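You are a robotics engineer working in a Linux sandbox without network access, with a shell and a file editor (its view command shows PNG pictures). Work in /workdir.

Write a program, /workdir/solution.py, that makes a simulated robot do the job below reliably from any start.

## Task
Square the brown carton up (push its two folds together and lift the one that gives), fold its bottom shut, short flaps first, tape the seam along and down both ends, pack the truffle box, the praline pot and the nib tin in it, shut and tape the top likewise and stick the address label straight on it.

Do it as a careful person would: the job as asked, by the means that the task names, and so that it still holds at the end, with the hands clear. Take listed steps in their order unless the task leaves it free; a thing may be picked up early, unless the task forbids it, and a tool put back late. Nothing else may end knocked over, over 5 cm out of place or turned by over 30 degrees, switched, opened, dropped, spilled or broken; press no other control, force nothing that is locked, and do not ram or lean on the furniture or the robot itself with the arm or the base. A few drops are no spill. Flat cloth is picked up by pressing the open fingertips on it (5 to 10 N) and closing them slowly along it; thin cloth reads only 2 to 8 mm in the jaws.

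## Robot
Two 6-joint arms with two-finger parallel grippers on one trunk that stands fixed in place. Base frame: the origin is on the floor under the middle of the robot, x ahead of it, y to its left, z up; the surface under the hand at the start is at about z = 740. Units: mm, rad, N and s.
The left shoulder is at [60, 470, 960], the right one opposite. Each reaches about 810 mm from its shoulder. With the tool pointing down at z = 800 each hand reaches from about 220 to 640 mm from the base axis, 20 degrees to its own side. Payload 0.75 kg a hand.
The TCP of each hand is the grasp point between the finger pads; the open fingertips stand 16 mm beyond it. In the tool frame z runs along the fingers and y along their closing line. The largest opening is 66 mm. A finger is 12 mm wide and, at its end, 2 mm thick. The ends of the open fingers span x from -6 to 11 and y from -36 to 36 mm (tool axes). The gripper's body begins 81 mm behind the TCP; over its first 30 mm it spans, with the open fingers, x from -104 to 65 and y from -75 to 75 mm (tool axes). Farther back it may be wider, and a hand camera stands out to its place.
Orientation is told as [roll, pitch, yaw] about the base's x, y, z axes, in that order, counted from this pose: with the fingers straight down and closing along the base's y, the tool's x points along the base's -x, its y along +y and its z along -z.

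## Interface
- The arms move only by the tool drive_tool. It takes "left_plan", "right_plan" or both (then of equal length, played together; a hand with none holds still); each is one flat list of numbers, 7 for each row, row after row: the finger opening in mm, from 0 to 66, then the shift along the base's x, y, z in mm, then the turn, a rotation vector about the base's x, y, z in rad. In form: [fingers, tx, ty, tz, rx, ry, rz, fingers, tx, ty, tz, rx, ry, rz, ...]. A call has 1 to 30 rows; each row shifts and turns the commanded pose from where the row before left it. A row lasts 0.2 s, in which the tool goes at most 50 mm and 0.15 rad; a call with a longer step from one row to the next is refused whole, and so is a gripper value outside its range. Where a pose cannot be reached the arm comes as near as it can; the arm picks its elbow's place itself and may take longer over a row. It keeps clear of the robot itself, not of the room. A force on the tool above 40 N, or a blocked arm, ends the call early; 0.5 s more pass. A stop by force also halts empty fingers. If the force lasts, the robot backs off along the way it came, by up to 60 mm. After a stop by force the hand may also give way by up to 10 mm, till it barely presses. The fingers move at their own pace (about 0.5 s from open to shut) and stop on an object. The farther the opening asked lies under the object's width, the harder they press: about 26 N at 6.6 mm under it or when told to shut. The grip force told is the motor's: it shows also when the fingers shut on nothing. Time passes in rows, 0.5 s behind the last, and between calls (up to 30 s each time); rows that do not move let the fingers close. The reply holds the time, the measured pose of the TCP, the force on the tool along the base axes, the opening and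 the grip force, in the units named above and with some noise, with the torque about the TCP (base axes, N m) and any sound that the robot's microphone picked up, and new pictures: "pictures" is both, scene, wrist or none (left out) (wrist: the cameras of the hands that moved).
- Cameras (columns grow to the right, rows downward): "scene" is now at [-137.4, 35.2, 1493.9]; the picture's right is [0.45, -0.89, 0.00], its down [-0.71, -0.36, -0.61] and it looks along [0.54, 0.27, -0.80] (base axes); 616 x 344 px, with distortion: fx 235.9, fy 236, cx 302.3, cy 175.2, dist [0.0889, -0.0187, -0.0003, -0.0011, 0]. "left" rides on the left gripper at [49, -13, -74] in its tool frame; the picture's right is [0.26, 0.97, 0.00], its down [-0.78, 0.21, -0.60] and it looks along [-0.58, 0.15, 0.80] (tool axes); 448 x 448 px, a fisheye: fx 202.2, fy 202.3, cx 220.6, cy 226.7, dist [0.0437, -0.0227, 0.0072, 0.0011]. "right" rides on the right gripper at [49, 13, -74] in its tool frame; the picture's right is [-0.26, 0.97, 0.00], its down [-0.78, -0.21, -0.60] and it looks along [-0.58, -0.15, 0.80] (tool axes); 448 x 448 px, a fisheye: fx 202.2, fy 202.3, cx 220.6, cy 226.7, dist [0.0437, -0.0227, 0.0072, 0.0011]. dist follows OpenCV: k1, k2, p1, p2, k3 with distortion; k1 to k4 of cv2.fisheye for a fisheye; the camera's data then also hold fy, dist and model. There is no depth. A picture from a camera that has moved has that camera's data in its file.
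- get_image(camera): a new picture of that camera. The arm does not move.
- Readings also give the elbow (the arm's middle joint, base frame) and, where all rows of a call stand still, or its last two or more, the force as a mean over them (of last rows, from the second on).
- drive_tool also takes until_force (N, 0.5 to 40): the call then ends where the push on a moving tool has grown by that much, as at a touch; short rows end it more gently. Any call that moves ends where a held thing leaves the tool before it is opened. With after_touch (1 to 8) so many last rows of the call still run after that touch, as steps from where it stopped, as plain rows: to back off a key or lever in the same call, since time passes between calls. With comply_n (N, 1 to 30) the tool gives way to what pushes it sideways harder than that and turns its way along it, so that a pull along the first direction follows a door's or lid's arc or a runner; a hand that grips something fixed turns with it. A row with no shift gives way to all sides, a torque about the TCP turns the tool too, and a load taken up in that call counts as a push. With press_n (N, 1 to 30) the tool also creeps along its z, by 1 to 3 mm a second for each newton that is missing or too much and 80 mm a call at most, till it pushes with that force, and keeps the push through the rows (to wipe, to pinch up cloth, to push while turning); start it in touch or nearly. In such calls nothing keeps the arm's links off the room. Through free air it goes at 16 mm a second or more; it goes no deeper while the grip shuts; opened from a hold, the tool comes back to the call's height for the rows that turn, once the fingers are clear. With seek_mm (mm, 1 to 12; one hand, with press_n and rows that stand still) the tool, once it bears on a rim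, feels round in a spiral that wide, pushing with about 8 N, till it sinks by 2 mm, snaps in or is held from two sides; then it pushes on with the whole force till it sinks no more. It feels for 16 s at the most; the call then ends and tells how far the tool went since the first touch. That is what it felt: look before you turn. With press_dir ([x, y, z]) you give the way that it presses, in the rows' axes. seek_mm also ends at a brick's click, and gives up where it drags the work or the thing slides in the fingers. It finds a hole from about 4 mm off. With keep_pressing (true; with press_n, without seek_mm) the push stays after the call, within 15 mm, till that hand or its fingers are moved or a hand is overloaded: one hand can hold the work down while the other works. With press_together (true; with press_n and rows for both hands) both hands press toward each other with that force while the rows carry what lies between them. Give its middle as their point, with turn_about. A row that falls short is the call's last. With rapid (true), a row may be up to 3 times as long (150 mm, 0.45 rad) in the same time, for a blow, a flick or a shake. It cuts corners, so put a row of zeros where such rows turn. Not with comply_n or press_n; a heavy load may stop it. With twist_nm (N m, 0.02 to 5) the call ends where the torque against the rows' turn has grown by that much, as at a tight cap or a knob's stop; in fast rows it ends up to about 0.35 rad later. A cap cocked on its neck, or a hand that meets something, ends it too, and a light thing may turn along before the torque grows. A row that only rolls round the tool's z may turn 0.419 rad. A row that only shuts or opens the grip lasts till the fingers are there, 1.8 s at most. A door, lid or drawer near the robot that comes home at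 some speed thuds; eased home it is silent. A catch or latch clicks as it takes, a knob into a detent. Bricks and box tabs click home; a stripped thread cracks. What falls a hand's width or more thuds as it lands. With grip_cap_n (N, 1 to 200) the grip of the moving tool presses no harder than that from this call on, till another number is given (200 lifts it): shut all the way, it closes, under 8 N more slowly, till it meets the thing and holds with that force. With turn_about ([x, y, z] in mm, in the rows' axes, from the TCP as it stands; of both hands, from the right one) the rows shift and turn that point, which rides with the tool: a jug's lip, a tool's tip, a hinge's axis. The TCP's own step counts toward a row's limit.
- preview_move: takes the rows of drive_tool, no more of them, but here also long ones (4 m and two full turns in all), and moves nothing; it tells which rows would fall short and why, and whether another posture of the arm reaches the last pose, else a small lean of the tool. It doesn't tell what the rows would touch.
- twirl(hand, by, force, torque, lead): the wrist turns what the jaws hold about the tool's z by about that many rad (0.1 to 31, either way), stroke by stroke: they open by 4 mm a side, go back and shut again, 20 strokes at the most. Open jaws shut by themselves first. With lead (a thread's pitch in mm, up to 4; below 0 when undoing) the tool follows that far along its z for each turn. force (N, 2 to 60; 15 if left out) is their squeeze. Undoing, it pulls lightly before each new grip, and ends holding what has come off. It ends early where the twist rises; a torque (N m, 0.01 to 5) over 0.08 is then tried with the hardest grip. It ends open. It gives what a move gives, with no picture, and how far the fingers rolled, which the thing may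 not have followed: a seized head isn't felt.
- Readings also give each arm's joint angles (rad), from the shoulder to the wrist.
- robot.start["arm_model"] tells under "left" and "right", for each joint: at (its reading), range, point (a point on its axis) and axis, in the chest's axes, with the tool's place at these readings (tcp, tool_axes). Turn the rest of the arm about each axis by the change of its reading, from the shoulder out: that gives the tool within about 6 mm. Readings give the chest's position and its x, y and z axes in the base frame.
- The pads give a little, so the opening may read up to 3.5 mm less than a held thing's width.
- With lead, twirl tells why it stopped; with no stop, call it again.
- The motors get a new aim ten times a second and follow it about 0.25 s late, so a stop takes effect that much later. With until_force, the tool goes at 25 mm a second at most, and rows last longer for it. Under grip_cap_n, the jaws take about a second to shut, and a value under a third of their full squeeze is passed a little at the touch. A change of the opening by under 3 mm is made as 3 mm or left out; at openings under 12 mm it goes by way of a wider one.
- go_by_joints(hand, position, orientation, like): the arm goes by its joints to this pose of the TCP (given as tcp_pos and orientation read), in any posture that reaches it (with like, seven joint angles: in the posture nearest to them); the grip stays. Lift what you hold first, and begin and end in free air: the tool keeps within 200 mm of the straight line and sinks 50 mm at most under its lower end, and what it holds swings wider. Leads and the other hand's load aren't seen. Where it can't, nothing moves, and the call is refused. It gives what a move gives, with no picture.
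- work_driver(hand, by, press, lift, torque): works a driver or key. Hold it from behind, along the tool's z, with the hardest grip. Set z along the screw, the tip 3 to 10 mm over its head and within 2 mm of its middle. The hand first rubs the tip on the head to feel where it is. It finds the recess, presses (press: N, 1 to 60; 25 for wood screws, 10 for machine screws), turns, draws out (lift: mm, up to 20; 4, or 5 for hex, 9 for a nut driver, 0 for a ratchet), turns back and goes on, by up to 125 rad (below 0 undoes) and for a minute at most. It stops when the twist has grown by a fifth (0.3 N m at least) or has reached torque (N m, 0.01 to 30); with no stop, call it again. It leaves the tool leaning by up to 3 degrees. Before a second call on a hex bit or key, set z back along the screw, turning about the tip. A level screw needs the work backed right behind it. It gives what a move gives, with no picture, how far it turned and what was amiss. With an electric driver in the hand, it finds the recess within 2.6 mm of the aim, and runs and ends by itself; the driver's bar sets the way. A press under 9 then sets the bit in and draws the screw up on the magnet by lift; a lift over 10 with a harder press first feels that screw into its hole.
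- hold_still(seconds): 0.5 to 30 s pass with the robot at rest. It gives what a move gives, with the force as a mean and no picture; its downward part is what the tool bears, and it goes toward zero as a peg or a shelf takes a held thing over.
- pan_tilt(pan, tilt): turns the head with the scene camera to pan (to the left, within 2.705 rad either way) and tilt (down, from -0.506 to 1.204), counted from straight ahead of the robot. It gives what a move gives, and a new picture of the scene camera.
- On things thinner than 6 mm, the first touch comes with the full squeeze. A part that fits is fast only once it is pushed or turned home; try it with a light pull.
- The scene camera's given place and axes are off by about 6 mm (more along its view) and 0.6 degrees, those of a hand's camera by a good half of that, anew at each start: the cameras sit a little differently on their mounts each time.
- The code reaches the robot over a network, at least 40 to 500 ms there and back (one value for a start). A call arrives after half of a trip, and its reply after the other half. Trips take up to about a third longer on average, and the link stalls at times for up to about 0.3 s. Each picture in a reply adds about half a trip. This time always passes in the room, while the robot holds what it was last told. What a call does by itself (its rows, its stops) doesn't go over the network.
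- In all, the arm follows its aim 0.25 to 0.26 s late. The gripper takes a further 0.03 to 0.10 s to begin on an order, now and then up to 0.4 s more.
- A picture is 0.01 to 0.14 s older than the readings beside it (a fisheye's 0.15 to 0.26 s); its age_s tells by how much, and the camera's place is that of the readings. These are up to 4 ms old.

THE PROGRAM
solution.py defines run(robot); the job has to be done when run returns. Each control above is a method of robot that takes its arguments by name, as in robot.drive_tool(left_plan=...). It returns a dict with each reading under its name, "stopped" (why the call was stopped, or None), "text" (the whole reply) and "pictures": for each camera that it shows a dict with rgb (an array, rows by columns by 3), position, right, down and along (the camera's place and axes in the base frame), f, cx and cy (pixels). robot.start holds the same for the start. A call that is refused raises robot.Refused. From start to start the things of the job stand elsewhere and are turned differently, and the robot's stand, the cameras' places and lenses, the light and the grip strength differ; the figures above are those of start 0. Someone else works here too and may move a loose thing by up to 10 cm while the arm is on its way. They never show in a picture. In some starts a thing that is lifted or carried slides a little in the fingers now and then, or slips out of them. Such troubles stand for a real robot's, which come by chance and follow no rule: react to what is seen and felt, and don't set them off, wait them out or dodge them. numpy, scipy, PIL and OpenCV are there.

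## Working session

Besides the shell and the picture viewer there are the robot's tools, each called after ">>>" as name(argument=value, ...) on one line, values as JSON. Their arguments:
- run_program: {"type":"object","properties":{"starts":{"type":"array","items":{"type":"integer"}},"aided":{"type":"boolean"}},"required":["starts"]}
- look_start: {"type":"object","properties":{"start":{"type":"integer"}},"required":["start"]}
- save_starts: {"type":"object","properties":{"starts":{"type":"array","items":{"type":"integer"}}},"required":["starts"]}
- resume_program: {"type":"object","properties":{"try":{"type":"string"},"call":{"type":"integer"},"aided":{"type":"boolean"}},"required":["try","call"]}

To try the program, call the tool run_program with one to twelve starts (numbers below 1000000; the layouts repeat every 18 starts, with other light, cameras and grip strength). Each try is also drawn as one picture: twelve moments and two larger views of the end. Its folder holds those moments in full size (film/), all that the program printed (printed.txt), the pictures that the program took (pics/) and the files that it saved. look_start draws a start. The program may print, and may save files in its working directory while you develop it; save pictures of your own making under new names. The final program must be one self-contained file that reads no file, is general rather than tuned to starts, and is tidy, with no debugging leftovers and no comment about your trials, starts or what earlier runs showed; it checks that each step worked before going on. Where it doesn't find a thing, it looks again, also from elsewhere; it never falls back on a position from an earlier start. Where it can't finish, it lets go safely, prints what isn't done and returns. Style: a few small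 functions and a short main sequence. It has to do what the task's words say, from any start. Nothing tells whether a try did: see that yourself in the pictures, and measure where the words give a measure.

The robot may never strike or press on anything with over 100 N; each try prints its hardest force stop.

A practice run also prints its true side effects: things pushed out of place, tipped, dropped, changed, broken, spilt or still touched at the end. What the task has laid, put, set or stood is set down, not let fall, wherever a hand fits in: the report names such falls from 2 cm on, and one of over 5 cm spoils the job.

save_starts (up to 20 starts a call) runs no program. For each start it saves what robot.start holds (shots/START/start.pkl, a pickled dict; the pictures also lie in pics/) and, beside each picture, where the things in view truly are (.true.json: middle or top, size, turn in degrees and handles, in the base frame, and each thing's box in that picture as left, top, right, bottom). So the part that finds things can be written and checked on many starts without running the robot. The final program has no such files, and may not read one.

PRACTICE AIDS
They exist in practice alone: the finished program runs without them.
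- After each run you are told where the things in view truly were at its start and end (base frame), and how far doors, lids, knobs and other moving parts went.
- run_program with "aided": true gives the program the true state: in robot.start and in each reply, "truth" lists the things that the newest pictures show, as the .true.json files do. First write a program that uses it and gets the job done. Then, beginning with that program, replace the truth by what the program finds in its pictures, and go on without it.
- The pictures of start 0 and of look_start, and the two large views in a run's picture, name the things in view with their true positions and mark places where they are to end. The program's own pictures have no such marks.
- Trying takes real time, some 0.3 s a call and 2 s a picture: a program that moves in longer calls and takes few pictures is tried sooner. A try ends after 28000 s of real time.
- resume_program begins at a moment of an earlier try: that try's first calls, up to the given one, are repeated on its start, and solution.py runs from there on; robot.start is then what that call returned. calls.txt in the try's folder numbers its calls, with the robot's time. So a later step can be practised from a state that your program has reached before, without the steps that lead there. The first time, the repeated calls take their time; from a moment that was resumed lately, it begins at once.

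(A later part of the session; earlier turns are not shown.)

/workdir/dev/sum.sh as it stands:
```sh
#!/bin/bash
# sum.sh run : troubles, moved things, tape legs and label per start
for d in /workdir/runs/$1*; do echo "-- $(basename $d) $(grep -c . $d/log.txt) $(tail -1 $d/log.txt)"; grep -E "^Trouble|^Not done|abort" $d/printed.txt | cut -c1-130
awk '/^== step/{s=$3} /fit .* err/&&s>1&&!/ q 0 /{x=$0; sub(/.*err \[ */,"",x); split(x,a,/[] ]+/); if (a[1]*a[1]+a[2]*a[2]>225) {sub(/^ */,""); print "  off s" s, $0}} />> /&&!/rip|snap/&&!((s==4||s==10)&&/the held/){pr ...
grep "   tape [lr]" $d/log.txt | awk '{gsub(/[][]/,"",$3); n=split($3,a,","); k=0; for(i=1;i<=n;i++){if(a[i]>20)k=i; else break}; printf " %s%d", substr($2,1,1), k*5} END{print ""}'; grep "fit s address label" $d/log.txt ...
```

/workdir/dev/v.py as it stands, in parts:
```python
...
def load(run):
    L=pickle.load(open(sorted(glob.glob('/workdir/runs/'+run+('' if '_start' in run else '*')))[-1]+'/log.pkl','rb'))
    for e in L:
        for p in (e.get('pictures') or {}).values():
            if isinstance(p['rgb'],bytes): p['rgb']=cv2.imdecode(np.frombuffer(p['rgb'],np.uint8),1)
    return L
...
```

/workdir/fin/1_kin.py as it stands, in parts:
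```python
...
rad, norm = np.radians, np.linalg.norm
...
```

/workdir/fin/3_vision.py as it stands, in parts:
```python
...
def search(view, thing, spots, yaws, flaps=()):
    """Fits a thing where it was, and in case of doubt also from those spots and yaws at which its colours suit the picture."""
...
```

>>> run_program(starts=[44,46,47,48,53,57,58,60], aided=true)

```text
start 44: the program ran to its end; ended at 1272 s after 634 calls; force stops 0; side effects: none; picture: runs/090_start44/film.png
truly, at the start (base frame, mm): truffle box middle [490.0, 204.0, 757.0], turned -55.0 degrees; brown carton inside top [463.0, -99.0, 818.0], turned -101.0 degrees; praline pot middle [381.0, 294.0, 773.0], turned -32.0 degrees; nib tin middle [379.0, 129.0, 776.0], turned 10.0 degrees; address label middle [634.0, 168.0, 815.0], turned -81.0 degrees; brown carton back bottom flap middle [392.0, -238.0, 751.0], turned to 0.0 degrees (shut 90.0, open 0.0); brown carton front bottom flap middle [420.0, -91.0, 742.0], turned to 0.0 degrees (shut 90.0, open 0.0); brown carton left bottom flap middle [430.0, -57.0, 748.0], turned to 0.0 degrees (shut 90.0, open 0.0); brown carton back wall middle [476.0, -255.0, 751.0], turned to 178.0 degrees (shut 90.0, open 0.0); brown carton left wall middle [511.0, -73.0, 748.0], turned to 2.0 degrees (shut 90.0, open 0.0); brown carton back top flap middle [561.0, -271.0, 751.0], turned to 0.0 degrees (shut 90.0, open 0.0); brown carton front top flap middle [589.0, -124.0, 742.0], turned to 0.0 degrees (shut 90.0, open 0.0); brown carton left top flap middle [592.0, -88.0, 748.0], turned to 0.0 degrees (shut 90.0, open 0.0); red tape gun middle [480.0, -484.0, 769.0], turned 2.0 degrees
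truly, at the end (base frame, mm): brown carton middle [449.0, -119.0, 790.0], turned -56.0 degrees; address label middle [411.0, -144.0, 840.0], turned -147.0 degrees; brown carton right top flap middle [427.0, -226.0, 834.0], turned to 89.9 degrees (shut 90.0, open 0.0); brown carton back top flap middle [357.0, -188.0, 838.0], turned to 90.2 degrees (shut 90.0, open 0.0); brown carton right wall middle [449.0, -257.0, 790.0], turned to 87.6 degrees (shut 90.0, open 0.0); brown carton back wall middle [325.0, -209.0, 790.0], turned to 92.4 degrees (shut 90.0, open 0.0); red tape gun middle [483.0, -483.0, 769.0], turned 7.0 degrees; brown carton front top flap middle [418.0, -140.0, 838.0], turned to 90.2 degrees (shut 90.0, open 0.0); brown carton left top flap middle [347.0, -102.0, 834.0], turned to 89.9 degrees (shut 90.0, open 0.0)
truly, parts that move: brown carton back bottom flap turns from 90 (shut) to 0 (open) degrees: 0 at the start, 0 to 90.3 on the way, 90 at the end; brown carton front bottom flap turns from 90 (shut) to 0 (open) degrees: 0 at the start, 0 to 90.3 on the way, 90 at the end; brown carton left bottom flap turns from 90 (shut) to 0 (open) degrees: 0 at the start, 0 to 148.2 on the way, 89.7 at the end; brown carton back wall turns from 90 (shut) to 0 (open) degrees: 178 at the start, 45 to 178 on the way, 92.4 at the end; brown carton left wall turns from 90 (shut) to 0 (open) degrees: 2 at the start, 2 to 135 on the way, 87.6 at the end; brown carton back top flap turns from 90 (shut) to 0 (open) degrees: 0 at the start, -1.4 to 90.4 on the way, 90.2 at the end; brown carton front top flap turns from 90 (shut) to 0 (open) degrees: 0 at the start, 0 to 90.3 on the way, 90.2 at the end; brown carton left top flap turns from 90 (shut) to 0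 (open) degrees: 0 at the start, 0 to 99.9 on the way, 89.9 at the end

start 46: the program ran to its end; ended at 1355 s after 651 calls; force stops 0; side effects: none; picture: runs/090_start46/film.png
truly, at the start (base frame, mm): truffle box middle [444.0, 230.0, 757.0], turned 160.0 degrees; brown carton inside top [388.0, -105.0, 818.0], turned -90.0 degrees; praline pot middle [481.0, 63.0, 773.0], turned 4.0 degrees; nib tin middle [381.0, 107.0, 776.0], turned -17.0 degrees; address label middle [565.0, 150.0, 815.0], turned -90.0 degrees; brown carton front bottom flap middle [344.0, -105.0, 742.0], turned to 0.0 degrees (shut 90.0, open 0.0); brown carton left bottom flap middle [348.0, -70.0, 748.0], turned to 0.0 degrees (shut 90.0, open 0.0); brown carton back bottom flap middle [344.0, -255.0, 751.0], turned to 0.0 degrees (shut 90.0, open 0.0); brown carton left wall middle [430.0, -70.0, 748.0], turned to 2.0 degrees (shut 90.0, open 0.0); brown carton back wall middle [430.0, -255.0, 751.0], turned to 178.0 degrees (shut 90.0, open 0.0); brown carton left top flap middle [512.0, -70.0, 748.0], turned to 0.0 degrees (shut 90.0, open 0.0); brown carton front top flap middle [516.0, -105.0, 742.0], turned to 0.0 degrees (shut 90.0, open 0.0); brown carton back top flap middle [516.0, -255.0, 751.0], turned to 0.0 degrees (shut 90.0, open 0.0); label feeder middle [591.0, 150.0, 777.0], turned -90.0 degrees
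truly, at the end (base frame, mm): brown carton middle [455.0, -120.0, 790.0], turned -57.0 degrees; address label middle [415.0, -146.0, 840.0], turned -147.0 degrees; brown carton right top flap middle [431.0, -227.0, 834.0], turned to 89.9 degrees (shut 90.0, open 0.0); brown carton back top flap middle [362.0, -188.0, 838.0], turned to 90.2 degrees (shut 90.0, open 0.0); red tape gun middle [455.0, -513.0, 769.0], turned 10.0 degrees; brown carton right wall middle [453.0, -258.0, 790.0], turned to 87.6 degrees (shut 90.0, open 0.0); brown carton back wall middle [330.0, -208.0, 790.0], turned to 92.4 degrees (shut 90.0, open 0.0); brown carton front top flap middle [423.0, -141.0, 838.0], turned to 90.2 degrees (shut 90.0, open 0.0); brown carton left top flap middle [354.0, -102.0, 834.0], turned to 89.9 degrees (shut 90.0, open 0.0)
truly, parts that move: brown carton front bottom flap turns from 90 (shut) to 0 (open) degrees: 0 at the start, 0 to 90.3 on the way, 90 at the end; brown carton left bottom flap turns from 90 (shut) to 0 (open) degrees: 0 at the start, 0 to 147.3 on the way, 89.7 at the end; brown carton back bottom flap turns from 90 (shut) to 0 (open) degrees: 0 at the start, 0 to 90.3 on the way, 90 at the end; brown carton left wall turns from 90 (shut) to 0 (open) degrees: 2 at the start, 2 to 135 on the way, 87.6 at the end; brown carton back wall turns from 90 (shut) to 0 (open) degrees: 178 at the start, 45 to 178 on the way, 92.4 at the end; brown carton left top flap turns from 90 (shut) to 0 (open) degrees: 0 at the start, -0.9 to 99.9 on the way, 89.9 at the end; brown carton front top flap turns from 90 (shut) to 0 (open) degrees: 0 at the start, 0 to 90.3 on the way, 90.2 at the end; brown carton back top flap turns from 90 (shut) to 0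 (open) degrees: 0 at the start, -0.3 to 90.4 on the way, 90.2 at the end
Trouble with taping the bottom: stopped in row 6 (right hand): the held thing left the tool; the commanded pose is now the measured one.

start 47: the program ran to its end; ended at 1491 s after 638 calls; force stops 0; side effects: none; picture: runs/090_start47/film.png
truly, at the start (base frame, mm): truffle box middle [507.0, 217.0, 757.0], turned -117.0 degrees; brown carton inside top [422.0, -63.0, 818.0], turned -100.0 degrees; praline pot middle [444.0, 95.0, 773.0], turned 75.0 degrees; nib tin middle [348.0, 224.0, 776.0], turned -139.0 degrees; address label middle [615.0, 150.0, 815.0], turned -90.0 degrees; brown carton back bottom flap middle [351.0, -203.0, 751.0], turned to 0.0 degrees (shut 90.0, open 0.0); brown carton front bottom flap middle [378.0, -56.0, 742.0], turned to 0.0 degrees (shut 90.0, open 0.0); brown carton left bottom flap middle [388.0, -22.0, 748.0], turned to 0.0 degrees (shut 90.0, open 0.0); brown carton back wall middle [436.0, -218.0, 751.0], turned to 178.0 degrees (shut 90.0, open 0.0); brown carton left wall middle [469.0, -36.0, 748.0], turned to 2.0 degrees (shut 90.0, open 0.0); brown carton back top flap middle [521.0, -234.0, 751.0], turned to 0.0 degrees (shut 90.0, open 0.0); brown carton front top flap middle [548.0, -86.0, 742.0], turned to 0.0 degrees (shut 90.0, open 0.0); brown carton left top flap middle [551.0, -51.0, 748.0], turned to 0.0 degrees (shut 90.0, open 0.0)
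truly, at the end (base frame, mm): brown carton middle [460.0, -124.0, 790.0], turned -57.0 degrees; address label middle [417.0, -148.0, 840.0], turned -148.0 degrees; brown carton right top flap middle [436.0, -229.0, 834.0], turned to 89.9 degrees (shut 90.0, open 0.0); brown carton back top flap middle [364.0, -189.0, 838.0], turned to 90.1 degrees (shut 90.0, open 0.0); brown carton right wall middle [457.0, -260.0, 790.0], turned to 88.9 degrees (shut 90.0, open 0.0); brown carton back wall middle [332.0, -210.0, 790.0], turned to 91.1 degrees (shut 90.0, open 0.0); red tape gun middle [504.0, -518.0, 769.0], turned 10.0 degrees; brown carton front top flap middle [428.0, -144.0, 838.0], turned to 90.2 degrees (shut 90.0, open 0.0); brown carton left top flap middle [356.0, -105.0, 834.0], turned to 89.9 degrees (shut 90.0, open 0.0)
truly, parts that move: brown carton back bottom flap turns from 90 (shut) to 0 (open) degrees: 0 at the start, 0 to 90.3 on the way, 90 at the end; brown carton front bottom flap turns from 90 (shut) to 0 (open) degrees: 0 at the start, 0 to 90.3 on the way, 90 at the end; brown carton left bottom flap turns from 90 (shut) to 0 (open) degrees: 0 at the start, 0 to 147.5 on the way, 89.7 at the end; brown carton back wall turns from 90 (shut) to 0 (open) degrees: 178 at the start, 45 to 178 on the way, 91.1 at the end; brown carton left wall turns from 90 (shut) to 0 (open) degrees: 2 at the start, 2 to 135 on the way, 88.9 at the end; brown carton back top flap turns from 90 (shut) to 0 (open) degrees: 0 at the start, -1.2 to 91 on the way, 90.1 at the end; brown carton front top flap turns from 90 (shut) to 0 (open) degrees: 0 at the start, 0 to 90.3 on the way, 90.2 at the end; brown carton left top flap turns from 90 (shut) to 0 (open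) degrees: 0 at the start, -0.1 to 99.9 on the way, 89.9 at the end

start 48: the program ran to its end; ended at 1377 s after 629 calls; force stops 0; side effects: none; picture: runs/090_start48/film.png
truly, at the start (base frame, mm): truffle box middle [446.0, 242.0, 757.0], turned 88.0 degrees; brown carton inside top [394.0, -33.0, 818.0], turned -93.0 degrees; praline pot middle [361.0, 165.0, 773.0], turned -37.0 degrees; nib tin middle [335.0, 306.0, 776.0], turned -50.0 degrees; address label middle [615.0, 200.0, 815.0], turned -90.0 degrees; brown carton left bottom flap middle [355.0, 4.0, 748.0], turned to 0.0 degrees (shut 90.0, open 0.0); brown carton front bottom flap middle [350.0, -31.0, 742.0], turned to 0.0 degrees (shut 90.0, open 0.0); brown carton left wall middle [438.0, 0.0, 748.0], turned to 2.0 degrees (shut 90.0, open 0.0); brown carton back bottom flap middle [342.0, -180.0, 751.0], turned to 0.0 degrees (shut 90.0, open 0.0); brown carton back wall middle [428.0, -185.0, 751.0], turned to 178.0 degrees (shut 90.0, open 0.0); brown carton left top flap middle [520.0, -4.0, 748.0], turned to 0.0 degrees (shut 90.0, open 0.0); brown carton front top flap middle [522.0, -39.0, 742.0], turned to 0.0 degrees (shut 90.0, open 0.0); brown carton back top flap middle [515.0, -189.0, 751.0], turned to 0.0 degrees (shut 90.0, open 0.0); label feeder middle [641.0, 200.0, 777.0], turned -90.0 degrees
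truly, at the end (base frame, mm): brown carton middle [449.0, -115.0, 790.0], turned -57.0 degrees; address label middle [409.0, -138.0, 840.0], turned -147.0 degrees; brown carton right top flap middle [425.0, -220.0, 834.0], turned to 89.9 degrees (shut 90.0, open 0.0); brown carton back top flap middle [353.0, -180.0, 838.0], turned to 90.2 degrees (shut 90.0, open 0.0); brown carton right wall middle [446.0, -251.0, 790.0], turned to 89.0 degrees (shut 90.0, open 0.0); brown carton back wall middle [321.0, -200.0, 790.0], turned to 91.0 degrees (shut 90.0, open 0.0); red tape gun middle [506.0, -465.0, 769.0], turned 10.0 degrees; brown carton front top flap middle [417.0, -136.0, 838.0], turned to 90.2 degrees (shut 90.0, open 0.0); brown carton left top flap middle [345.0, -96.0, 834.0], turned to 89.9 degrees (shut 90.0, open 0.0)
truly, parts that move: brown carton left bottom flap turns from 90 (shut) to 0 (open) degrees: 0 at the start, 0 to 145.4 on the way, 89.7 at the end; brown carton front bottom flap turns from 90 (shut) to 0 (open) degrees: 0 at the start, 0 to 90.3 on the way, 90 at the end; brown carton left wall turns from 90 (shut) to 0 (open) degrees: 2 at the start, 2 to 135 on the way, 89 at the end; brown carton back bottom flap turns from 90 (shut) to 0 (open) degrees: 0 at the start, 0 to 90.3 on the way, 90 at the end; brown carton back wall turns from 90 (shut) to 0 (open) degrees: 178 at the start, 45 to 178 on the way, 91 at the end; brown carton left top flap turns from 90 (shut) to 0 (open) degrees: 0 at the start, 0 to 99.9 on the way, 89.9 at the end; brown carton front top flap turns from 90 (shut) to 0 (open) degrees: 0 at the start, -0.2 to 90.3 on the way, 90.2 at the end; brown carton back top flap turns from 90 (shut) to 0 (open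) degrees: 0 at the start, -0.5 to 90.7 on the way, 90.2 at the end

start 53: the program ran to its end; ended at 1326 s after 628 calls; force stops 0; side effects: none; picture: runs/090_start53/film.png
truly, at the start (base frame, mm): brown carton middle [480.0, -55.0, 742.0], turned -90.0 degrees; truffle box middle [383.0, 289.0, 757.0], turned -99.0 degrees; brown carton inside top [438.0, -55.0, 818.0], turned -90.0 degrees; praline pot middle [325.0, 136.0, 773.0], turned 30.0 degrees; nib tin middle [563.0, 90.0, 776.0], turned 97.0 degrees; address label middle [615.0, 200.0, 815.0], turned -90.0 degrees; label feeder middle [641.0, 200.0, 777.0], turned -90.0 degrees; brown carton front bottom flap middle [394.0, -55.0, 742.0], turned to 0.0 degrees (shut 90.0, open 0.0); brown carton back bottom flap middle [394.0, -205.0, 751.0], turned to 0.0 degrees (shut 90.0, open 0.0); brown carton left bottom flap middle [398.0, -20.0, 748.0], turned to 0.0 degrees (shut 90.0, open 0.0); brown carton left wall middle [480.0, -20.0, 748.0], turned to 2.0 degrees (shut 90.0, open 0.0); brown carton back wall middle [480.0, -205.0, 751.0], turned to 178.0 degrees (shut 90.0, open 0.0); brown carton left top flap middle [562.0, -20.0, 748.0], turned to 0.0 degrees (shut 90.0, open 0.0); brown carton front top flap middle [566.0, -55.0, 742.0], turned to 0.0 degrees (shut 90.0, open 0.0)
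truly, at the end (base frame, mm): brown carton middle [451.0, -113.0, 790.0], turned -55.0 degrees; address label middle [416.0, -143.0, 840.0], turned -146.0 degrees; brown carton right top flap middle [431.0, -219.0, 834.0], turned to 89.9 degrees (shut 90.0, open 0.0); brown carton back top flap middle [358.0, -182.0, 838.0], turned to 90.2 degrees (shut 90.0, open 0.0); brown carton back wall middle [327.0, -204.0, 790.0], turned to 91.2 degrees (shut 90.0, open 0.0); brown carton right wall middle [453.0, -250.0, 790.0], turned to 88.8 degrees (shut 90.0, open 0.0); red tape gun middle [505.0, -465.0, 769.0], turned 10.0 degrees; brown carton front top flap middle [420.0, -135.0, 838.0], turned to 90.2 degrees (shut 90.0, open 0.0); brown carton left top flap middle [347.0, -98.0, 834.0], turned to 89.9 degrees (shut 90.0, open 0.0)
truly, parts that move: brown carton front bottom flap turns from 90 (shut) to 0 (open) degrees: 0 at the start, 0 to 90.3 on the way, 90 at the end; brown carton back bottom flap turns from 90 (shut) to 0 (open) degrees: 0 at the start, 0 to 90.3 on the way, 90 at the end; brown carton left bottom flap turns from 90 (shut) to 0 (open) degrees: 0 at the start, 0 to 150.2 on the way, 89.7 at the end; brown carton left wall turns from 90 (shut) to 0 (open) degrees: 2 at the start, 2 to 135 on the way, 88.8 at the end; brown carton back wall turns from 90 (shut) to 0 (open) degrees: 178 at the start, 45 to 178 on the way, 91.2 at the end; brown carton left top flap turns from 90 (shut) to 0 (open) degrees: 0 at the start, -0.1 to 99.8 on the way, 89.9 at the end; brown carton front top flap turns from 90 (shut) to 0 (open) degrees: 0 at the start, 0 to 90.3 on the way, 90.2 at the end; brown carton back top flap turns from 90 (shut) to 0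 (open) degrees: 0 at the start, -1.2 to 90.7 on the way, 90.2 at the end

start 57: the program ran to its end; ended at 1425 s after 656 calls; force stops 0; side effects: none; picture: runs/090_start57/film.png
truly, at the start (base frame, mm): brown carton middle [437.0, -92.0, 742.0], turned -69.0 degrees; truffle box middle [464.0, 281.0, 757.0], turned 29.0 degrees; brown carton inside top [398.0, -107.0, 818.0], turned -69.0 degrees; praline pot middle [399.0, 171.0, 773.0], turned 175.0 degrees; nib tin middle [342.0, 308.0, 776.0], turned 168.0 degrees; address label middle [641.0, 169.0, 815.0], turned -61.0 degrees; brown carton left bottom flap middle [348.0, -89.0, 748.0], turned to 0.0 degrees (shut 90.0, open 0.0); brown carton front bottom flap middle [357.0, -123.0, 742.0], turned to 0.0 degrees (shut 90.0, open 0.0); brown carton left wall middle [425.0, -59.0, 748.0], turned to 2.0 degrees (shut 90.0, open 0.0); brown carton back bottom flap middle [411.0, -263.0, 751.0], turned to 0.0 degrees (shut 90.0, open 0.0); brown carton left top flap middle [501.0, -30.0, 748.0], turned to 0.0 degrees (shut 90.0, open 0.0); brown carton front top flap middle [518.0, -61.0, 742.0], turned to 0.0 degrees (shut 90.0, open 0.0); brown carton back wall middle [491.0, -232.0, 751.0], turned to 178.0 degrees (shut 90.0, open 0.0); label feeder middle [664.0, 182.0, 777.0], turned -61.0 degrees; brown carton back top flap middle [572.0, -201.0, 751.0], turned to 0.0 degrees (shut 90.0, open 0.0)
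truly, at the end (base frame, mm): brown carton middle [458.0, -120.0, 790.0], turned -56.0 degrees; address label middle [424.0, -147.0, 840.0], turned -146.0 degrees; brown carton right top flap middle [436.0, -227.0, 834.0], turned to 89.9 degrees (shut 90.0, open 0.0); brown carton back top flap middle [366.0, -189.0, 838.0], turned to 90.2 degrees (shut 90.0, open 0.0); brown carton right wall middle [459.0, -258.0, 790.0], turned to 87.6 degrees (shut 90.0, open 0.0); brown carton back wall middle [334.0, -211.0, 790.0], turned to 92.4 degrees (shut 90.0, open 0.0); brown carton front top flap middle [426.0, -141.0, 838.0], turned to 90.2 degrees (shut 90.0, open 0.0); brown carton left top flap middle [356.0, -103.0, 834.0], turned to 89.9 degrees (shut 90.0, open 0.0); red tape gun middle [619.0, -479.0, 769.0], turned 15.0 degrees
truly, parts that move: brown carton left bottom flap turns from 90 (shut) to 0 (open) degrees: 0 at the start, 0 to 146 on the way, 89.7 at the end; brown carton front bottom flap turns from 90 (shut) to 0 (open) degrees: 0 at the start, 0 to 90.3 on the way, 90 at the end; brown carton left wall turns from 90 (shut) to 0 (open) degrees: 2 at the start, 2 to 135 on the way, 87.6 at the end; brown carton back bottom flap turns from 90 (shut) to 0 (open) degrees: 0 at the start, 0 to 90.3 on the way, 90 at the end; brown carton left top flap turns from 90 (shut) to 0 (open) degrees: 0 at the start, 0 to 99.8 on the way, 89.9 at the end; brown carton front top flap turns from 90 (shut) to 0 (open) degrees: 0 at the start, -0.1 to 90.3 on the way, 90.2 at the end; brown carton back wall turns from 90 (shut) to 0 (open) degrees: 178 at the start, 45 to 178 on the way, 92.4 at the end; brown carton back top flap turns from 90 (shut) to 0 (open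) degrees: 0 at the start, -1.2 to 90.4 on the way, 90.2 at the end
Trouble with packing the praline pot: stopped in row 8 (left hand): the held thing left the tool; the commanded pose is now the measured one.

start 58: the program ran to its end; ended at 1569 s after 683 calls; force stops 0; side effects: none; picture: runs/090_start58/film.png
truly, at the start (base frame, mm): brown carton middle [368.0, -149.0, 742.0], turned -78.0 degrees; truffle box middle [472.0, 243.0, 757.0], turned -52.0 degrees; brown carton inside top [327.0, -158.0, 818.0], turned -78.0 degrees; praline pot middle [446.0, 106.0, 773.0], turned 103.0 degrees; nib tin middle [310.0, 284.0, 776.0], turned -172.0 degrees; address label middle [591.0, 36.0, 815.0], turned -64.0 degrees; brown carton left wall middle [361.0, -115.0, 748.0], turned to 2.0 degrees (shut 90.0, open 0.0); brown carton left bottom flap middle [280.0, -132.0, 748.0], turned to 0.0 degrees (shut 90.0, open 0.0); brown carton front bottom flap middle [284.0, -167.0, 742.0], turned to 0.0 degrees (shut 90.0, open 0.0); brown carton left top flap middle [441.0, -97.0, 748.0], turned to 0.0 degrees (shut 90.0, open 0.0); brown carton front top flap middle [453.0, -131.0, 742.0], turned to 0.0 degrees (shut 90.0, open 0.0); brown carton back wall middle [400.0, -295.0, 751.0], turned to 178.0 degrees (shut 90.0, open 0.0); brown carton back bottom flap middle [316.0, -314.0, 751.0], turned to 0.0 degrees (shut 90.0, open 0.0); brown carton back top flap middle [484.0, -277.0, 751.0], turned to 0.0 degrees (shut 90.0, open 0.0); label feeder middle [615.0, 48.0, 777.0], turned -64.0 degrees; red tape gun middle [495.0, -453.0, 769.0], turned 16.0 degrees
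truly, at the end (base frame, mm): brown carton middle [447.0, -104.0, 790.0], turned -54.0 degrees; address label middle [408.0, -135.0, 840.0], turned -145.0 degrees; brown carton right top flap middle [428.0, -211.0, 834.0], turned to 89.9 degrees (shut 90.0, open 0.0); brown carton back top flap middle [356.0, -175.0, 838.0], turned to 90.2 degrees (shut 90.0, open 0.0); red tape gun middle [496.0, -453.0, 769.0], turned 16.0 degrees; brown carton right wall middle [451.0, -242.0, 790.0], turned to 88.3 degrees (shut 90.0, open 0.0); brown carton back wall middle [325.0, -198.0, 790.0], turned to 91.7 degrees (shut 90.0, open 0.0); brown carton front top flap middle [416.0, -127.0, 838.0], turned to 90.2 degrees (shut 90.0, open 0.0); brown carton left top flap middle [344.0, -91.0, 834.0], turned to 89.9 degrees (shut 90.0, open 0.0)
truly, parts that move: brown carton left wall turns from 90 (shut) to 0 (open) degrees: 2 at the start, 2 to 135 on the way, 88.3 at the end; brown carton left bottom flap turns from 90 (shut) to 0 (open) degrees: 0 at the start, 0 to 146.9 on the way, 89.7 at the end; brown carton front bottom flap turns from 90 (shut) to 0 (open) degrees: 0 at the start, 0 to 90.3 on the way, 90 at the end; brown carton left top flap turns from 90 (shut) to 0 (open) degrees: 0 at the start, 0 to 99.9 on the way, 89.9 at the end; brown carton front top flap turns from 90 (shut) to 0 (open) degrees: 0 at the start, -0.3 to 90.3 on the way, 90.2 at the end; brown carton back wall turns from 90 (shut) to 0 (open) degrees: 178 at the start, 45 to 178 on the way, 91.7 at the end; brown carton back bottom flap turns from 90 (shut) to 0 (open) degrees: 0 at the start, 0 to 90.3 on the way, 90 at the end; brown carton back top flap turns from 90 (shut) to 0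 (open) degrees: 0 at the start, -0.6 to 90.6 on the way, 90.2 at the end
Trouble with packing the nib tin: stopped in row 12 (right hand): the held thing left the tool; the commanded pose is now the measured one.

start 60: the program ran to its end; ended at 1340 s after 641 calls; force stops 0; side effects: none; picture: runs/090_start60/film.png
truly, at the start (base frame, mm): brown carton middle [395.0, -111.0, 742.0], turned -66.0 degrees; truffle box middle [475.0, 250.0, 757.0], turned 8.0 degrees; brown carton inside top [356.0, -128.0, 818.0], turned -66.0 degrees; praline pot middle [395.0, 113.0, 773.0], turned 51.0 degrees; nib tin middle [267.0, 304.0, 776.0], turned -92.0 degrees; address label middle [569.0, 57.0, 815.0], turned -67.0 degrees; brown carton left bottom flap middle [305.0, -112.0, 748.0], turned to 0.0 degrees (shut 90.0, open 0.0); brown carton front bottom flap middle [316.0, -146.0, 742.0], turned to 0.0 degrees (shut 90.0, open 0.0); brown carton left wall middle [380.0, -79.0, 748.0], turned to 2.0 degrees (shut 90.0, open 0.0); brown carton back bottom flap middle [376.0, -283.0, 751.0], turned to 0.0 degrees (shut 90.0, open 0.0); brown carton back wall middle [455.0, -248.0, 751.0], turned to 178.0 degrees (shut 90.0, open 0.0); brown carton left top flap middle [456.0, -46.0, 748.0], turned to 0.0 degrees (shut 90.0, open 0.0); brown carton front top flap middle [474.0, -76.0, 742.0], turned to 0.0 degrees (shut 90.0, open 0.0); brown carton back top flap middle [534.0, -213.0, 751.0], turned to 0.0 degrees (shut 90.0, open 0.0); label feeder middle [593.0, 67.0, 777.0], turned -67.0 degrees
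truly, at the end (base frame, mm): brown carton middle [460.0, -129.0, 790.0], turned -57.0 degrees; address label middle [427.0, -157.0, 840.0], turned -147.0 degrees; brown carton right top flap middle [435.0, -236.0, 834.0], turned to 89.9 degrees (shut 90.0, open 0.0); brown carton back top flap middle [365.0, -196.0, 838.0], turned to 90.2 degrees (shut 90.0, open 0.0); brown carton right wall middle [457.0, -267.0, 790.0], turned to 88.0 degrees (shut 90.0, open 0.0); brown carton back wall middle [333.0, -216.0, 790.0], turned to 92.0 degrees (shut 90.0, open 0.0); brown carton front top flap middle [428.0, -150.0, 838.0], turned to 90.2 degrees (shut 90.0, open 0.0); red tape gun middle [556.0, -441.0, 769.0], turned 9.0 degrees; brown carton left top flap middle [358.0, -110.0, 834.0], turned to 89.9 degrees (shut 90.0, open 0.0)
truly, parts that move: brown carton left bottom flap turns from 90 (shut) to 0 (open) degrees: 0 at the start, 0 to 151 on the way, 89.7 at the end; brown carton front bottom flap turns from 90 (shut) to 0 (open) degrees: 0 at the start, 0 to 90.3 on the way, 90 at the end; brown carton left wall turns from 90 (shut) to 0 (open) degrees: 2 at the start, 2 to 135 on the way, 88 at the end; brown carton back bottom flap turns from 90 (shut) to 0 (open) degrees: 0 at the start, 0 to 90.3 on the way, 90 at the end; brown carton back wall turns from 90 (shut) to 0 (open) degrees: 178 at the start, 45 to 178 on the way, 92 at the end; brown carton left top flap turns from 90 (shut) to 0 (open) degrees: 0 at the start, -6 to 103.7 on the way, 89.9 at the end; brown carton front top flap turns from 90 (shut) to 0 (open) degrees: 0 at the start, -0.2 to 90.3 on the way, 90.2 at the end; brown carton back top flap turns from 90 (shut) to 0 (open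) degrees: 0 at the start, -1.5 to 90.5 on the way, 90.2 at the end
```

```bash
cd /workdir; bash dev/sum.sh 090
```

```text
-- 090_start44 636 == end call 634 cpu 36
  off s2 112 fit s carton [380,-213,84,90] q 15 err [  0.1 -35.2  -0.5  -2.3] z819
 l40 r40 l40 r40
  634 fit s address label [414,-147,123] q 71 err [ 3.3 -3.2  0.4] z840
-- 090_start46 659 == end call 651 cpu 43
Trouble with taping the bottom: stopped in row 6 (right hand): the held thing left the tool; the commanded pose is now the measure
  s5    >> heard: thud
  s5    >> stopped in row 6 (right hand): the held thing left the tool; the commanded pose is now the measured one
  s5    >> stopped in row 6 (right hand): the held thing left the tool; the commanded pose is now the measured one
  s5 <run_path>.Trouble: stopped in row 6 (right hand): the held thing left the tool; the commanded pose is now the meas
  s7       held [102] slip [0,-1,0,-1,0,0] vs truth [-3,3,-2] tilt 5
 l40 r35 l40 r40
  651 fit s address label [414,-144,123] q 71 err [-1.3  1.7 -0.1] z840
-- 090_start47 632 == end call 638 cpu 34
  off s2 112 fit s carton [399,-208,90,90] q 13 err [ -0.8 -29.6   1.   -2.4] z819
  s4    >> stopped in row 4 (right hand): the held thing left the tool; the commanded pose is now the measured one
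  s4    >> stopped in row 5 (right hand): the held thing left the tool; the commanded pose is now the measured one
 l40 r40 l35 r40
  638 fit s address label [416,-143,123] q 71 err [-0.8  4.9  0.9] z840
-- 090_start48 622 == end call 629 cpu 32
  s4    >> stopped in row 4 (right hand): the held thing left the tool; the commanded pose is now the measured one
 l55 r60 l65 r65
  629 fit s address label [414,-138,123] q 71 err [ 5.4  0.3 -0.2] z840
-- 090_start53 622 == end call 628 cpu 31
  s4    >> stopped in row 4 (right hand): the held thing left the tool; the commanded pose is now the measured one
  s4    >> stopped in row 4 (right hand): the held thing left the tool; the commanded pose is now the measured one
  s10    >> stopped in row 3 (right hand): the held thing left the tool; the commanded pose is now the measured one
 l35 r40 l35 r40
  628 fit s address label [418,-142,125] q 71 err [1.5 0.6 0.9] z840
-- 090_start57 670 == end call 656 cpu 48
Trouble with packing the praline pot: stopped in row 8 (left hand): the held thing left the tool; the commanded pose is now the me
  s4    >> stopped in row 4 (right hand): the held thing left the tool; the commanded pose is now the measured one
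  s8    >> stopped in row 8 (left hand): the held thing left the tool; the commanded pose is now the measured one
  s8    >> stopped in row 8 (left hand): the held thing left the tool; the commanded pose is now the measured one
  s8 <run_path>.Trouble: stopped in row 8 (left hand): the held thing left the tool; the commanded pose is now the measu
  s10    >> stopped in row 4 (right hand): the held thing left the tool; the commanded pose is now the measured one
 l40 r55 l40 r65
  656 fit s address label [422,-144,124] q 69 err [-2.4  2.7  0.1] z840
-- 090_start58 694 == end call 683 cpu 69
Trouble with packing the nib tin: stopped in row 12 (right hand): the held thing left the tool; the commanded pose is now the meas
  off s2 116 fit s carton [391,-217,85,88] q 26 err [  0.6 -35.9   0.3  -4.8] z819
  s4    >> stopped in row 4 (right hand): the held thing left the tool; the commanded pose is now the measured one
  s7       held [100] slip [0,-4,0,-2,0,-2] vs truth [5,4,0] tilt 6
  s9    >> stopped in row 12 (right hand): the held thing left the tool; the commanded pose is now the measured one
  s9    >> stopped in row 12 (right hand): the held thing left the tool; the commanded pose is now the measured one
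  s9 <run_path>.Trouble: stopped in row 12 (right hand): the held thing left the tool; the commanded pose is now the mea
  s9       held [103] slip [0,-1,0,0,-1,1] vs truth [2,1,0] tilt 6
 l40 r40 l40 r40
  683 fit s address label [411,-133,126] q 71 err [2.8 2.3 0.6] z840
-- 090_start60 636 == end call 641 cpu 36
  s4    >> stopped in row 3 (right hand): the held thing left the tool; the commanded pose is now the measured one
  s4    >> stopped in row 3 (right hand): the held thing left the tool; the commanded pose is now the measured one
  s10    >> stopped in row 4 (right hand): the held thing left the tool; the commanded pose is now the measured one
 l40 r35 l40 r40
  641 fit s address label [422,-154,123] q 69 err [-5.4  3.   0.2] z840
```

```bash
cd /workdir && grep -n "tape [lr]" runs/090_start48/log.txt runs/090_start53/log.txt | cut -c1-140; sed -n 1,40p dev/v.py | cut -c1-170
```

```text
runs/090_start48/log.txt:244:    tape left [109,84,70,70,63,69,67,65,62,65,65,18,0]
runs/090_start48/log.txt:248:    tape right [54,50,50,48,47,51,51,49,50,49,50,26,0]
runs/090_start48/log.txt:576:    tape left [108,68,61,61,59,59,58,53,51,52,48,51,50]
runs/090_start48/log.txt:580:    tape right [61,52,51,50,45,48,48,45,48,49,47,50,48]
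runs/090_start53/log.txt:243:    tape left [112,108,78,72,68,73,70,17,1,0,1,1,1]
runs/090_start53/log.txt:247:    tape right [70,62,65,54,62,65,65,39,1,3,1,-2,-1]
runs/090_start53/log.txt:576:    tape left [102,105,74,67,65,65,68,13,3,2,3,44,56]
runs/090_start53/log.txt:580:    tape right [62,54,55,54,57,54,50,40,3,2,4,11,52]
# offline access to the final modules
import glob,pickle,sys,os,time
for f in sorted(glob.glob('/workdir/fin/[0-9]*.py')): exec(compile(open(f).read(),f,'exec'))
np.set_printoptions(precision=2,suppress=True,linewidth=180)
def load(run):
    L=pickle.load(open(sorted(glob.glob('/workdir/runs/'+run+('' if '_start' in run else '*')))[-1]+'/log.pkl','rb'))
    for e in L:
        for p in (e.get('pictures') or {}).values():
            if isinstance(p['rgb'],bytes): p['rgb']=cv2.imdecode(np.frombuffer(p['rgb'],np.uint8),1)
    return L
def truths(L):
    T={}
    for r in L:
        for t in r.get('truth') or []: T[t['name']]=t
    return T
def newcal(): return {n:np.zeros(17) for n in('left','right','scene')}
def draw(view,thing,reach=3,k=2):
    im=cv2.resize(view.picture['rgb'][:,:,::-1],None,fx=k,fy=k,interpolation=cv2.INTER_CUBIC);S=thing.solids();m,n=outline(view,S)
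    for u in view.project(between(np.vstack(S),m)): cv2.circle(im,tuple(np.int32((u+.5)*k)),1,(255,0,0),-1)
    for u in match(view,thing,reach)[1]: cv2.circle(im,tuple(np.int32((u+.5)*k)),1,(0,255,0),-1)
    return im
def mont(ims,n=3,S=440,f='/tmp/m.png'):
    ims=[cv2.resize(i,(S,int(S*ims[0].shape[0]/ims[0].shape[1])),interpolation=cv2.INTER_AREA) for i in ims]
    while len(ims)%n: ims.append(ims[0]*0)
    cv2.imwrite(f,np.vstack([np.hstack(ims[i:i+n]) for i in range(0,len(ims),n)]))

def flatview(run):
    L=load(run);T=truths(L);t=T['brown carton left wall'];b=T['brown carton back wall']
    yaw=np.mean([heading(vec(*T['brown carton %s top flap'%n]['handles'][0])-T['brown carton %s bottom flap'%n]['pivot'])+90 for n in('left','back','front')])
    c=(vec(*t['centre'])+b['centre'])/2-level(yaw)*17.5
    C=Carton();C.place[:3]=c[0],c[1],yaw;cal=newcal()
    V=[View(n,p,r['of'],cal[n]) for r in L if 'of' in r for n,p in r['pictures'].items()]
    S=[View('scene',r['pictures']['scene'],r,cal['scene']) for r in L[1:] if 'scene' in (r.get('pictures') or {})]
    return C,cal,V,S
def shot(s):
    import json
    r=pickle.load(open('/workdir/shots/%d/start.pkl'%s,'rb'));T={}
    for f in glob.glob('/workdir/shots/%d/pics/*.true.json'%s):
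        d=json.load(open(f))
        for t in (d if isinstance(d,list) else d['things']): T[t['name']]=t
```

```bash
cd /workdir && for d in runs/07[6-9]_* runs/08[1-7]_* runs/090_*; do echo -n "$(basename $d | sed 's/_start/:/') "; grep "   tape [lr]" $d/log.txt | awk '{gsub(/[][]/,"",$3); n=split($3,a,","); k=0; for(i=1;i<=n;i++){if(a[i]>20)k=i; else break}; printf "%s%d ", substr($2,1,1), k*5} END{printf "| "}'; done | fold -w 200; echo; for s in 48 53; do echo; awk '/== step 5/,/== step 6/' runs/090_start$s/log.txt | grep -E "roller|heard" | sed -E 's/.*roller (\[[^]]*\]) vs truth (.*)/\1\2/; s/.*heard: //' | tr '\n' ' '; done
```

```text
076:2 l35 r40 | 076:3 l60 r55 | 076:6 l40 r60 l40 r65 | 077:15 l55 r40 | 077:4 l40 r40 l40 r40 | 077:5 l60 r35 | 077:7 l35 r35 | 077:9 l60 r40 l65 r40 | 078:11 l35 r35 l35 r40 | 078:15 l40 r40 | 078:5
 l40 r40 | 078:8 l40 r60 l35 r65 | 079:1 | 079:10 l40 r35 l40 r40 | 079:12 l40 r40 l65 r40 | 079:15 | 079:17 l40 r40 l65 r40 | 079:5 | 081:19 | 081:20 l35 r40 l35 r40 | 081:21 l40 r35 l65 r35 | 081:23
 l35 r40 | 081:25 l35 r40 l35 r40 | 081:31 l35 r55 | 082:19 | 083:23 l65 r35 | 084:31 | 085:32 l40 r40 l40 r40 | 085:33 l40 r40 | 085:34 l40 r40 l40 r40 | 085:37 l40 r40 l40 r40 | 085:41 l35 r60 l35 r
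65 | 085:49 l35 r35 l35 r40 | 086:33 | 087:36 l40 r60 l40 r65 | 087:38 l35 r40 l35 r40 | 087:39 l40 r55 l40 r65 | 087:40 l40 r35 l40 r35 | 087:42 l60 r60 l65 r65 | 087:43 l40 r40 l35 r40 | 087:45 l40 
r40 l40 r40 | 087:51 l40 r40 l40 r40 | 090:44 l40 r40 l40 r40 | 090:46 l40 r35 l40 r40 | 090:47 l40 r40 l35 r40 | 090:48 l55 r60 l65 r65 | 090:53 l35 r40 l35 r40 | 090:57 l40 r55 l40 r65 | 090:58 l40 
r40 l40 r40 | 090:60 l40 r35 l40 r40 | 

[-414,-25,-99][0,-6,-1] [-166,-20,49][-5,-3,0] [-162,-8,16][-5,-3,-1] [-149,-3,-33][-6,-4,-2] [-131,0,-39][-6,-3,-1] rip, rip [-127,-1,-41][-5,-2,-1] rip [-127,0,-16][-5,-3,-1] rip [-105,2,17][-5,-4,0] [-111,3,15][-6,-5,1] [-104,-1,12][-6,-3,1] [-77,-1,12][-6,-4,0] rip, rip [-44,-5,13][-6,-4,1] rip, rip [16,1,12][-7,-5,1] rip, rip [68,3,12][-5,-6,2] rip [94,1,12][-6,-6,1] [110,10,15][-6,-5,1] [122,-6,28][-6,-5,3] [130,1,-3][-7,-5,3] rip [124,1,-10][-7,-4,3] [123,1,-13][-7,-3,3] rip [123,1,-22][-8,-3,3] [122,1,-30][-8,-6,3] rip [123,0,-37][-7,-5,2] rip, snap [125,-1,-31][-8,-4,2] [128,-1,-30][-7,-4,1] [132,0,-31][-9,-5,1] [132,0,-31][-10,-4,1] [144,-8,-22][-8,-6,1] [152,1,37][-10,-5,2] [-461,10,-78][-1,-6,1] 
[-416,-12,-103][1,-4,-1] [-167,-14,42][-3,-2,-5] [-162,-9,21][-2,-3,-3] [-149,-4,-35][-2,-2,-5] [-132,0,-44][-2,-2,-5] rip [-127,0,-40][-2,-3,-5] rip [-127,2,-16][-4,-3,-6] rip [-103,1,18][-2,-3,-3] [-114,3,13][-9,-4,-3] [-104,0,10][-7,-4,-1] [-77,-1,11][-9,-3,-1] rip, rip [-44,-1,12][-8,-3,0] rip, rip [17,2,12][-7,-3,0] rip, rip [68,0,12][-8,-3,0] rip [95,-1,11][-9,-3,0] [110,11,14][-7,-4,0] [120,-5,31][-7,-2,5] [130,-1,1][-9,-4,6] rip [121,1,-12][-9,-3,6] rip [121,1,-18][-8,-2,5] [121,1,-24][-9,-5,5] [120,3,-34][-9,-2,5] snap [119,-2,-26][-11,-3,4] [123,0,-26][-9,-3,2] [126,-1,-24][-11,-3,1] [125,-1,-26][-8,-4,1] [140,4,-32][-7,-3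,1] [154,1,38][-6,-2,1] [-464,31,-98][1,-5,-1] 
```

```bash
cd /workdir && ls *.png /tmp/*.png 2>/dev/null | head -30; ls runs | head -12
```

```text
/tmp/m.png
/tmp/m1.png
/tmp/m2.png
002_start1
003_start0
004_start0
005_start0
005_start16
006_start0
007_start0
008_start0
009_start0
010_start0
011_start0
012_start0
```

```bash
cd /workdir && python3 - <<'E'
import glob,json
o=[]
for f in glob.glob('runs/00[2-9]*/pics/*.json'):
    if 'true' in f: continue
    try: d=json.load(open(f))
    except: continue
    p=d.get('position');a=d.get('along')
    if p and p[0]>520 and a[0]>0.4: o.append((round(p[0]),f,[round(x) for x in p],[round(x,2) for x in a]))
for x in sorted(o)[::-1][:8]: print(x[1:])
E
```

```text
('runs/004_start0/pics/005_right.json', [686, -237, 931], [0.76, 0.38, -0.52])
('runs/004_start0/pics/006_right.json', [655, -111, 932], [0.65, 0.54, -0.53])
('runs/004_start0/pics/004_right.json', [648, -171, 932], [0.72, 0.45, -0.53])
('runs/004_start0/pics/002_right.json', [636, -174, 1018], [0.66, 0.46, -0.6])
('runs/004_start0/pics/018_right.json', [570, -459, 961], [0.55, -0.15, -0.82])
('runs/003_start0/pics/004_left.json', [524, 228, 979], [0.5, 0.02, -0.87])
('runs/003_start0/pics/004_right.json', [520, -155, 1006], [0.89, -0.15, -0.43])
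```

```bash
cd /workdir && python3 - <<'E'
import json,cv2,numpy as np
out=[]
for n in ('005','004'):
    d=json.load(open(f'runs/004_start0/pics/{n}_right.json'));im=cv2.imread(f'runs/004_start0/pics/{n}_right.png')
    ys,zs=np.meshgrid(np.arange(60,-340,-.6),np.arange(980,735,-.6));P=np.stack([850+(zs-740)*0.27,ys,zs],-1)-d['position']
    L=P@np.c_[d['right'],d['down'],d['along']];r=np.linalg.norm(L[...,:2],axis=-1,keepdims=True);t=np.arctan2(r,L[...,2:]);k=d['dist']
    xy=L[...,:2]/r*t*np.polyval([*k[::-1],1],t*t)*d['f']+[d['cx'],d['cy']]
    out.append(cv2.remap(im,xy[...,0].astype('f'),xy[...,1].astype('f'),cv2.INTER_CUBIC))
cv2.imwrite('/tmp/m.png',np.hstack(out))
E
```

```text
(no output)
```

View /tmp/m.png

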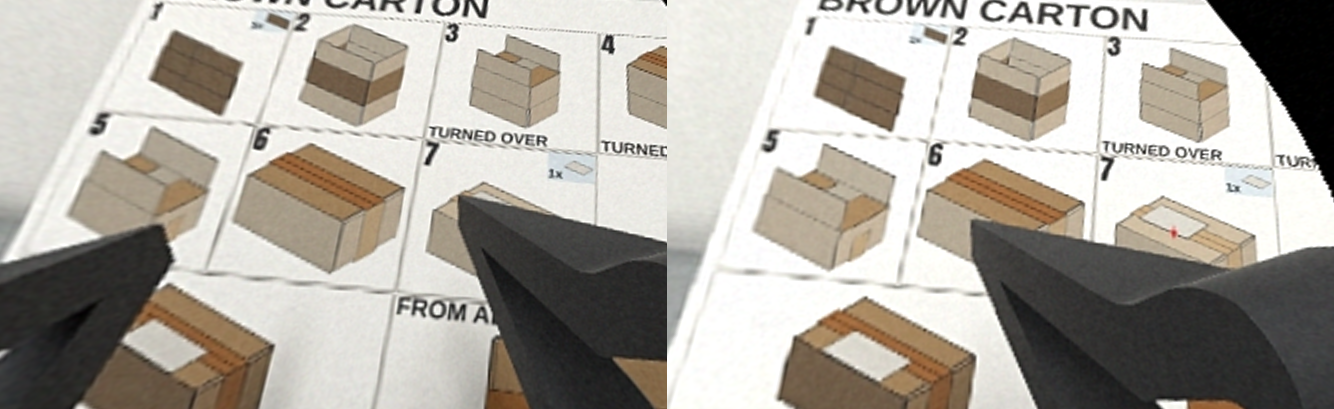

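```bash
cd /workdir && cat > dev/legs.py <<'E'
# legs.py RUNS : roller depth (measured, true) against the length of the tape legs
import glob,re,sys,numpy as np
R={'r':[],'l':[]}
for d in sorted(sum([glob.glob('/workdir/runs/%s*'%a) for a in sys.argv[1:]],[])):
    cur=[]
    for l in open(d+'/log.txt'):
        if l.startswith('== step'): cur=[];step=int(l.split()[2])
        m=re.search(r'roller \[(-?\d+),(-?\d+),(-?\d+)\](?: vs truth \[(-?\d+),(-?\d+),(-?\d+)\])?',l)
        if m: cur.append([int(x or 0) for x in m.groups()])
        m=re.search(r'tape (left|right) \[(.*)\]',l)
        if m:
            w=[int(x) for x in m[2].split(',')];n=5*next((i for i,x in enumerate(w) if x<=20),len(w));c=np.array(cur);s=m[1][0]
            if s=='r':
                k=[i for i,p in enumerate(c) if -140<p[0]<-110 and p[2]<-25 and abs(p[1])<20];p=c[k[-1]]
            else:
                k=[i for i,p in enumerate(c) if 108<p[0]<135 and p[2]<-5][:6];p=c[min(k,key=lambda i:c[i][2])]
            R[s].append((p[2],p[2]-p[5],n,d.split('_start')[1]+'bt'[step>5]))
for s in R:
    print(s,'short:',*['%d/%d'%(-a,-b) for a,b,n,_ in sorted(R[s]) if n<50]);print(s,'long:',*['%d/%d(%s)'%(-a,-b,t) for a,b,n,t in sorted(R[s]) if n>=50])
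E
python3 dev/legs.py 081 085 087 090
```

```text
r short: 42/38 41/42 41/41 41/41 41/40 41/40 41/40 41/39 41/39 41/39 41/39 41/39 41/39 41/39 41/38 41/38 41/38 41/38 41/38 41/38 41/37 41/37 40/41 40/40 40/40 40/39 40/39 40/39 40/39 40/38 40/37 40/37 40/35 40/35 40/35 39/37 39/35 38/39
r long: 43/45(31b) 42/42(42b) 42/40(36b) 42/40(41b) 41/42(39b) 41/42(57b) 41/41(57t) 41/40(48b) 41/40(42t) 41/40(48t) 41/39(41t) 40/41(39t) 39/37(36t)
l short: 37/40 35/39 35/39 35/39 35/36 34/39 34/38 34/38 34/37 34/35 33/38 33/38 33/38 33/36 33/36 33/36 33/36 33/35 33/35 33/35 33/35 33/35 33/35 32/36 32/36 32/36 32/35 32/35 32/34 32/34 31/35 31/35 31/35 31/35 31/34 31/34 31/34 31/34 31/33 30/34 30/34 30/33 30/33 30/33 30/33 30/33
l long: 37/39(48b) 35/38(42b) 35/38(42t) 34/38(21t) 34/36(48t)
```

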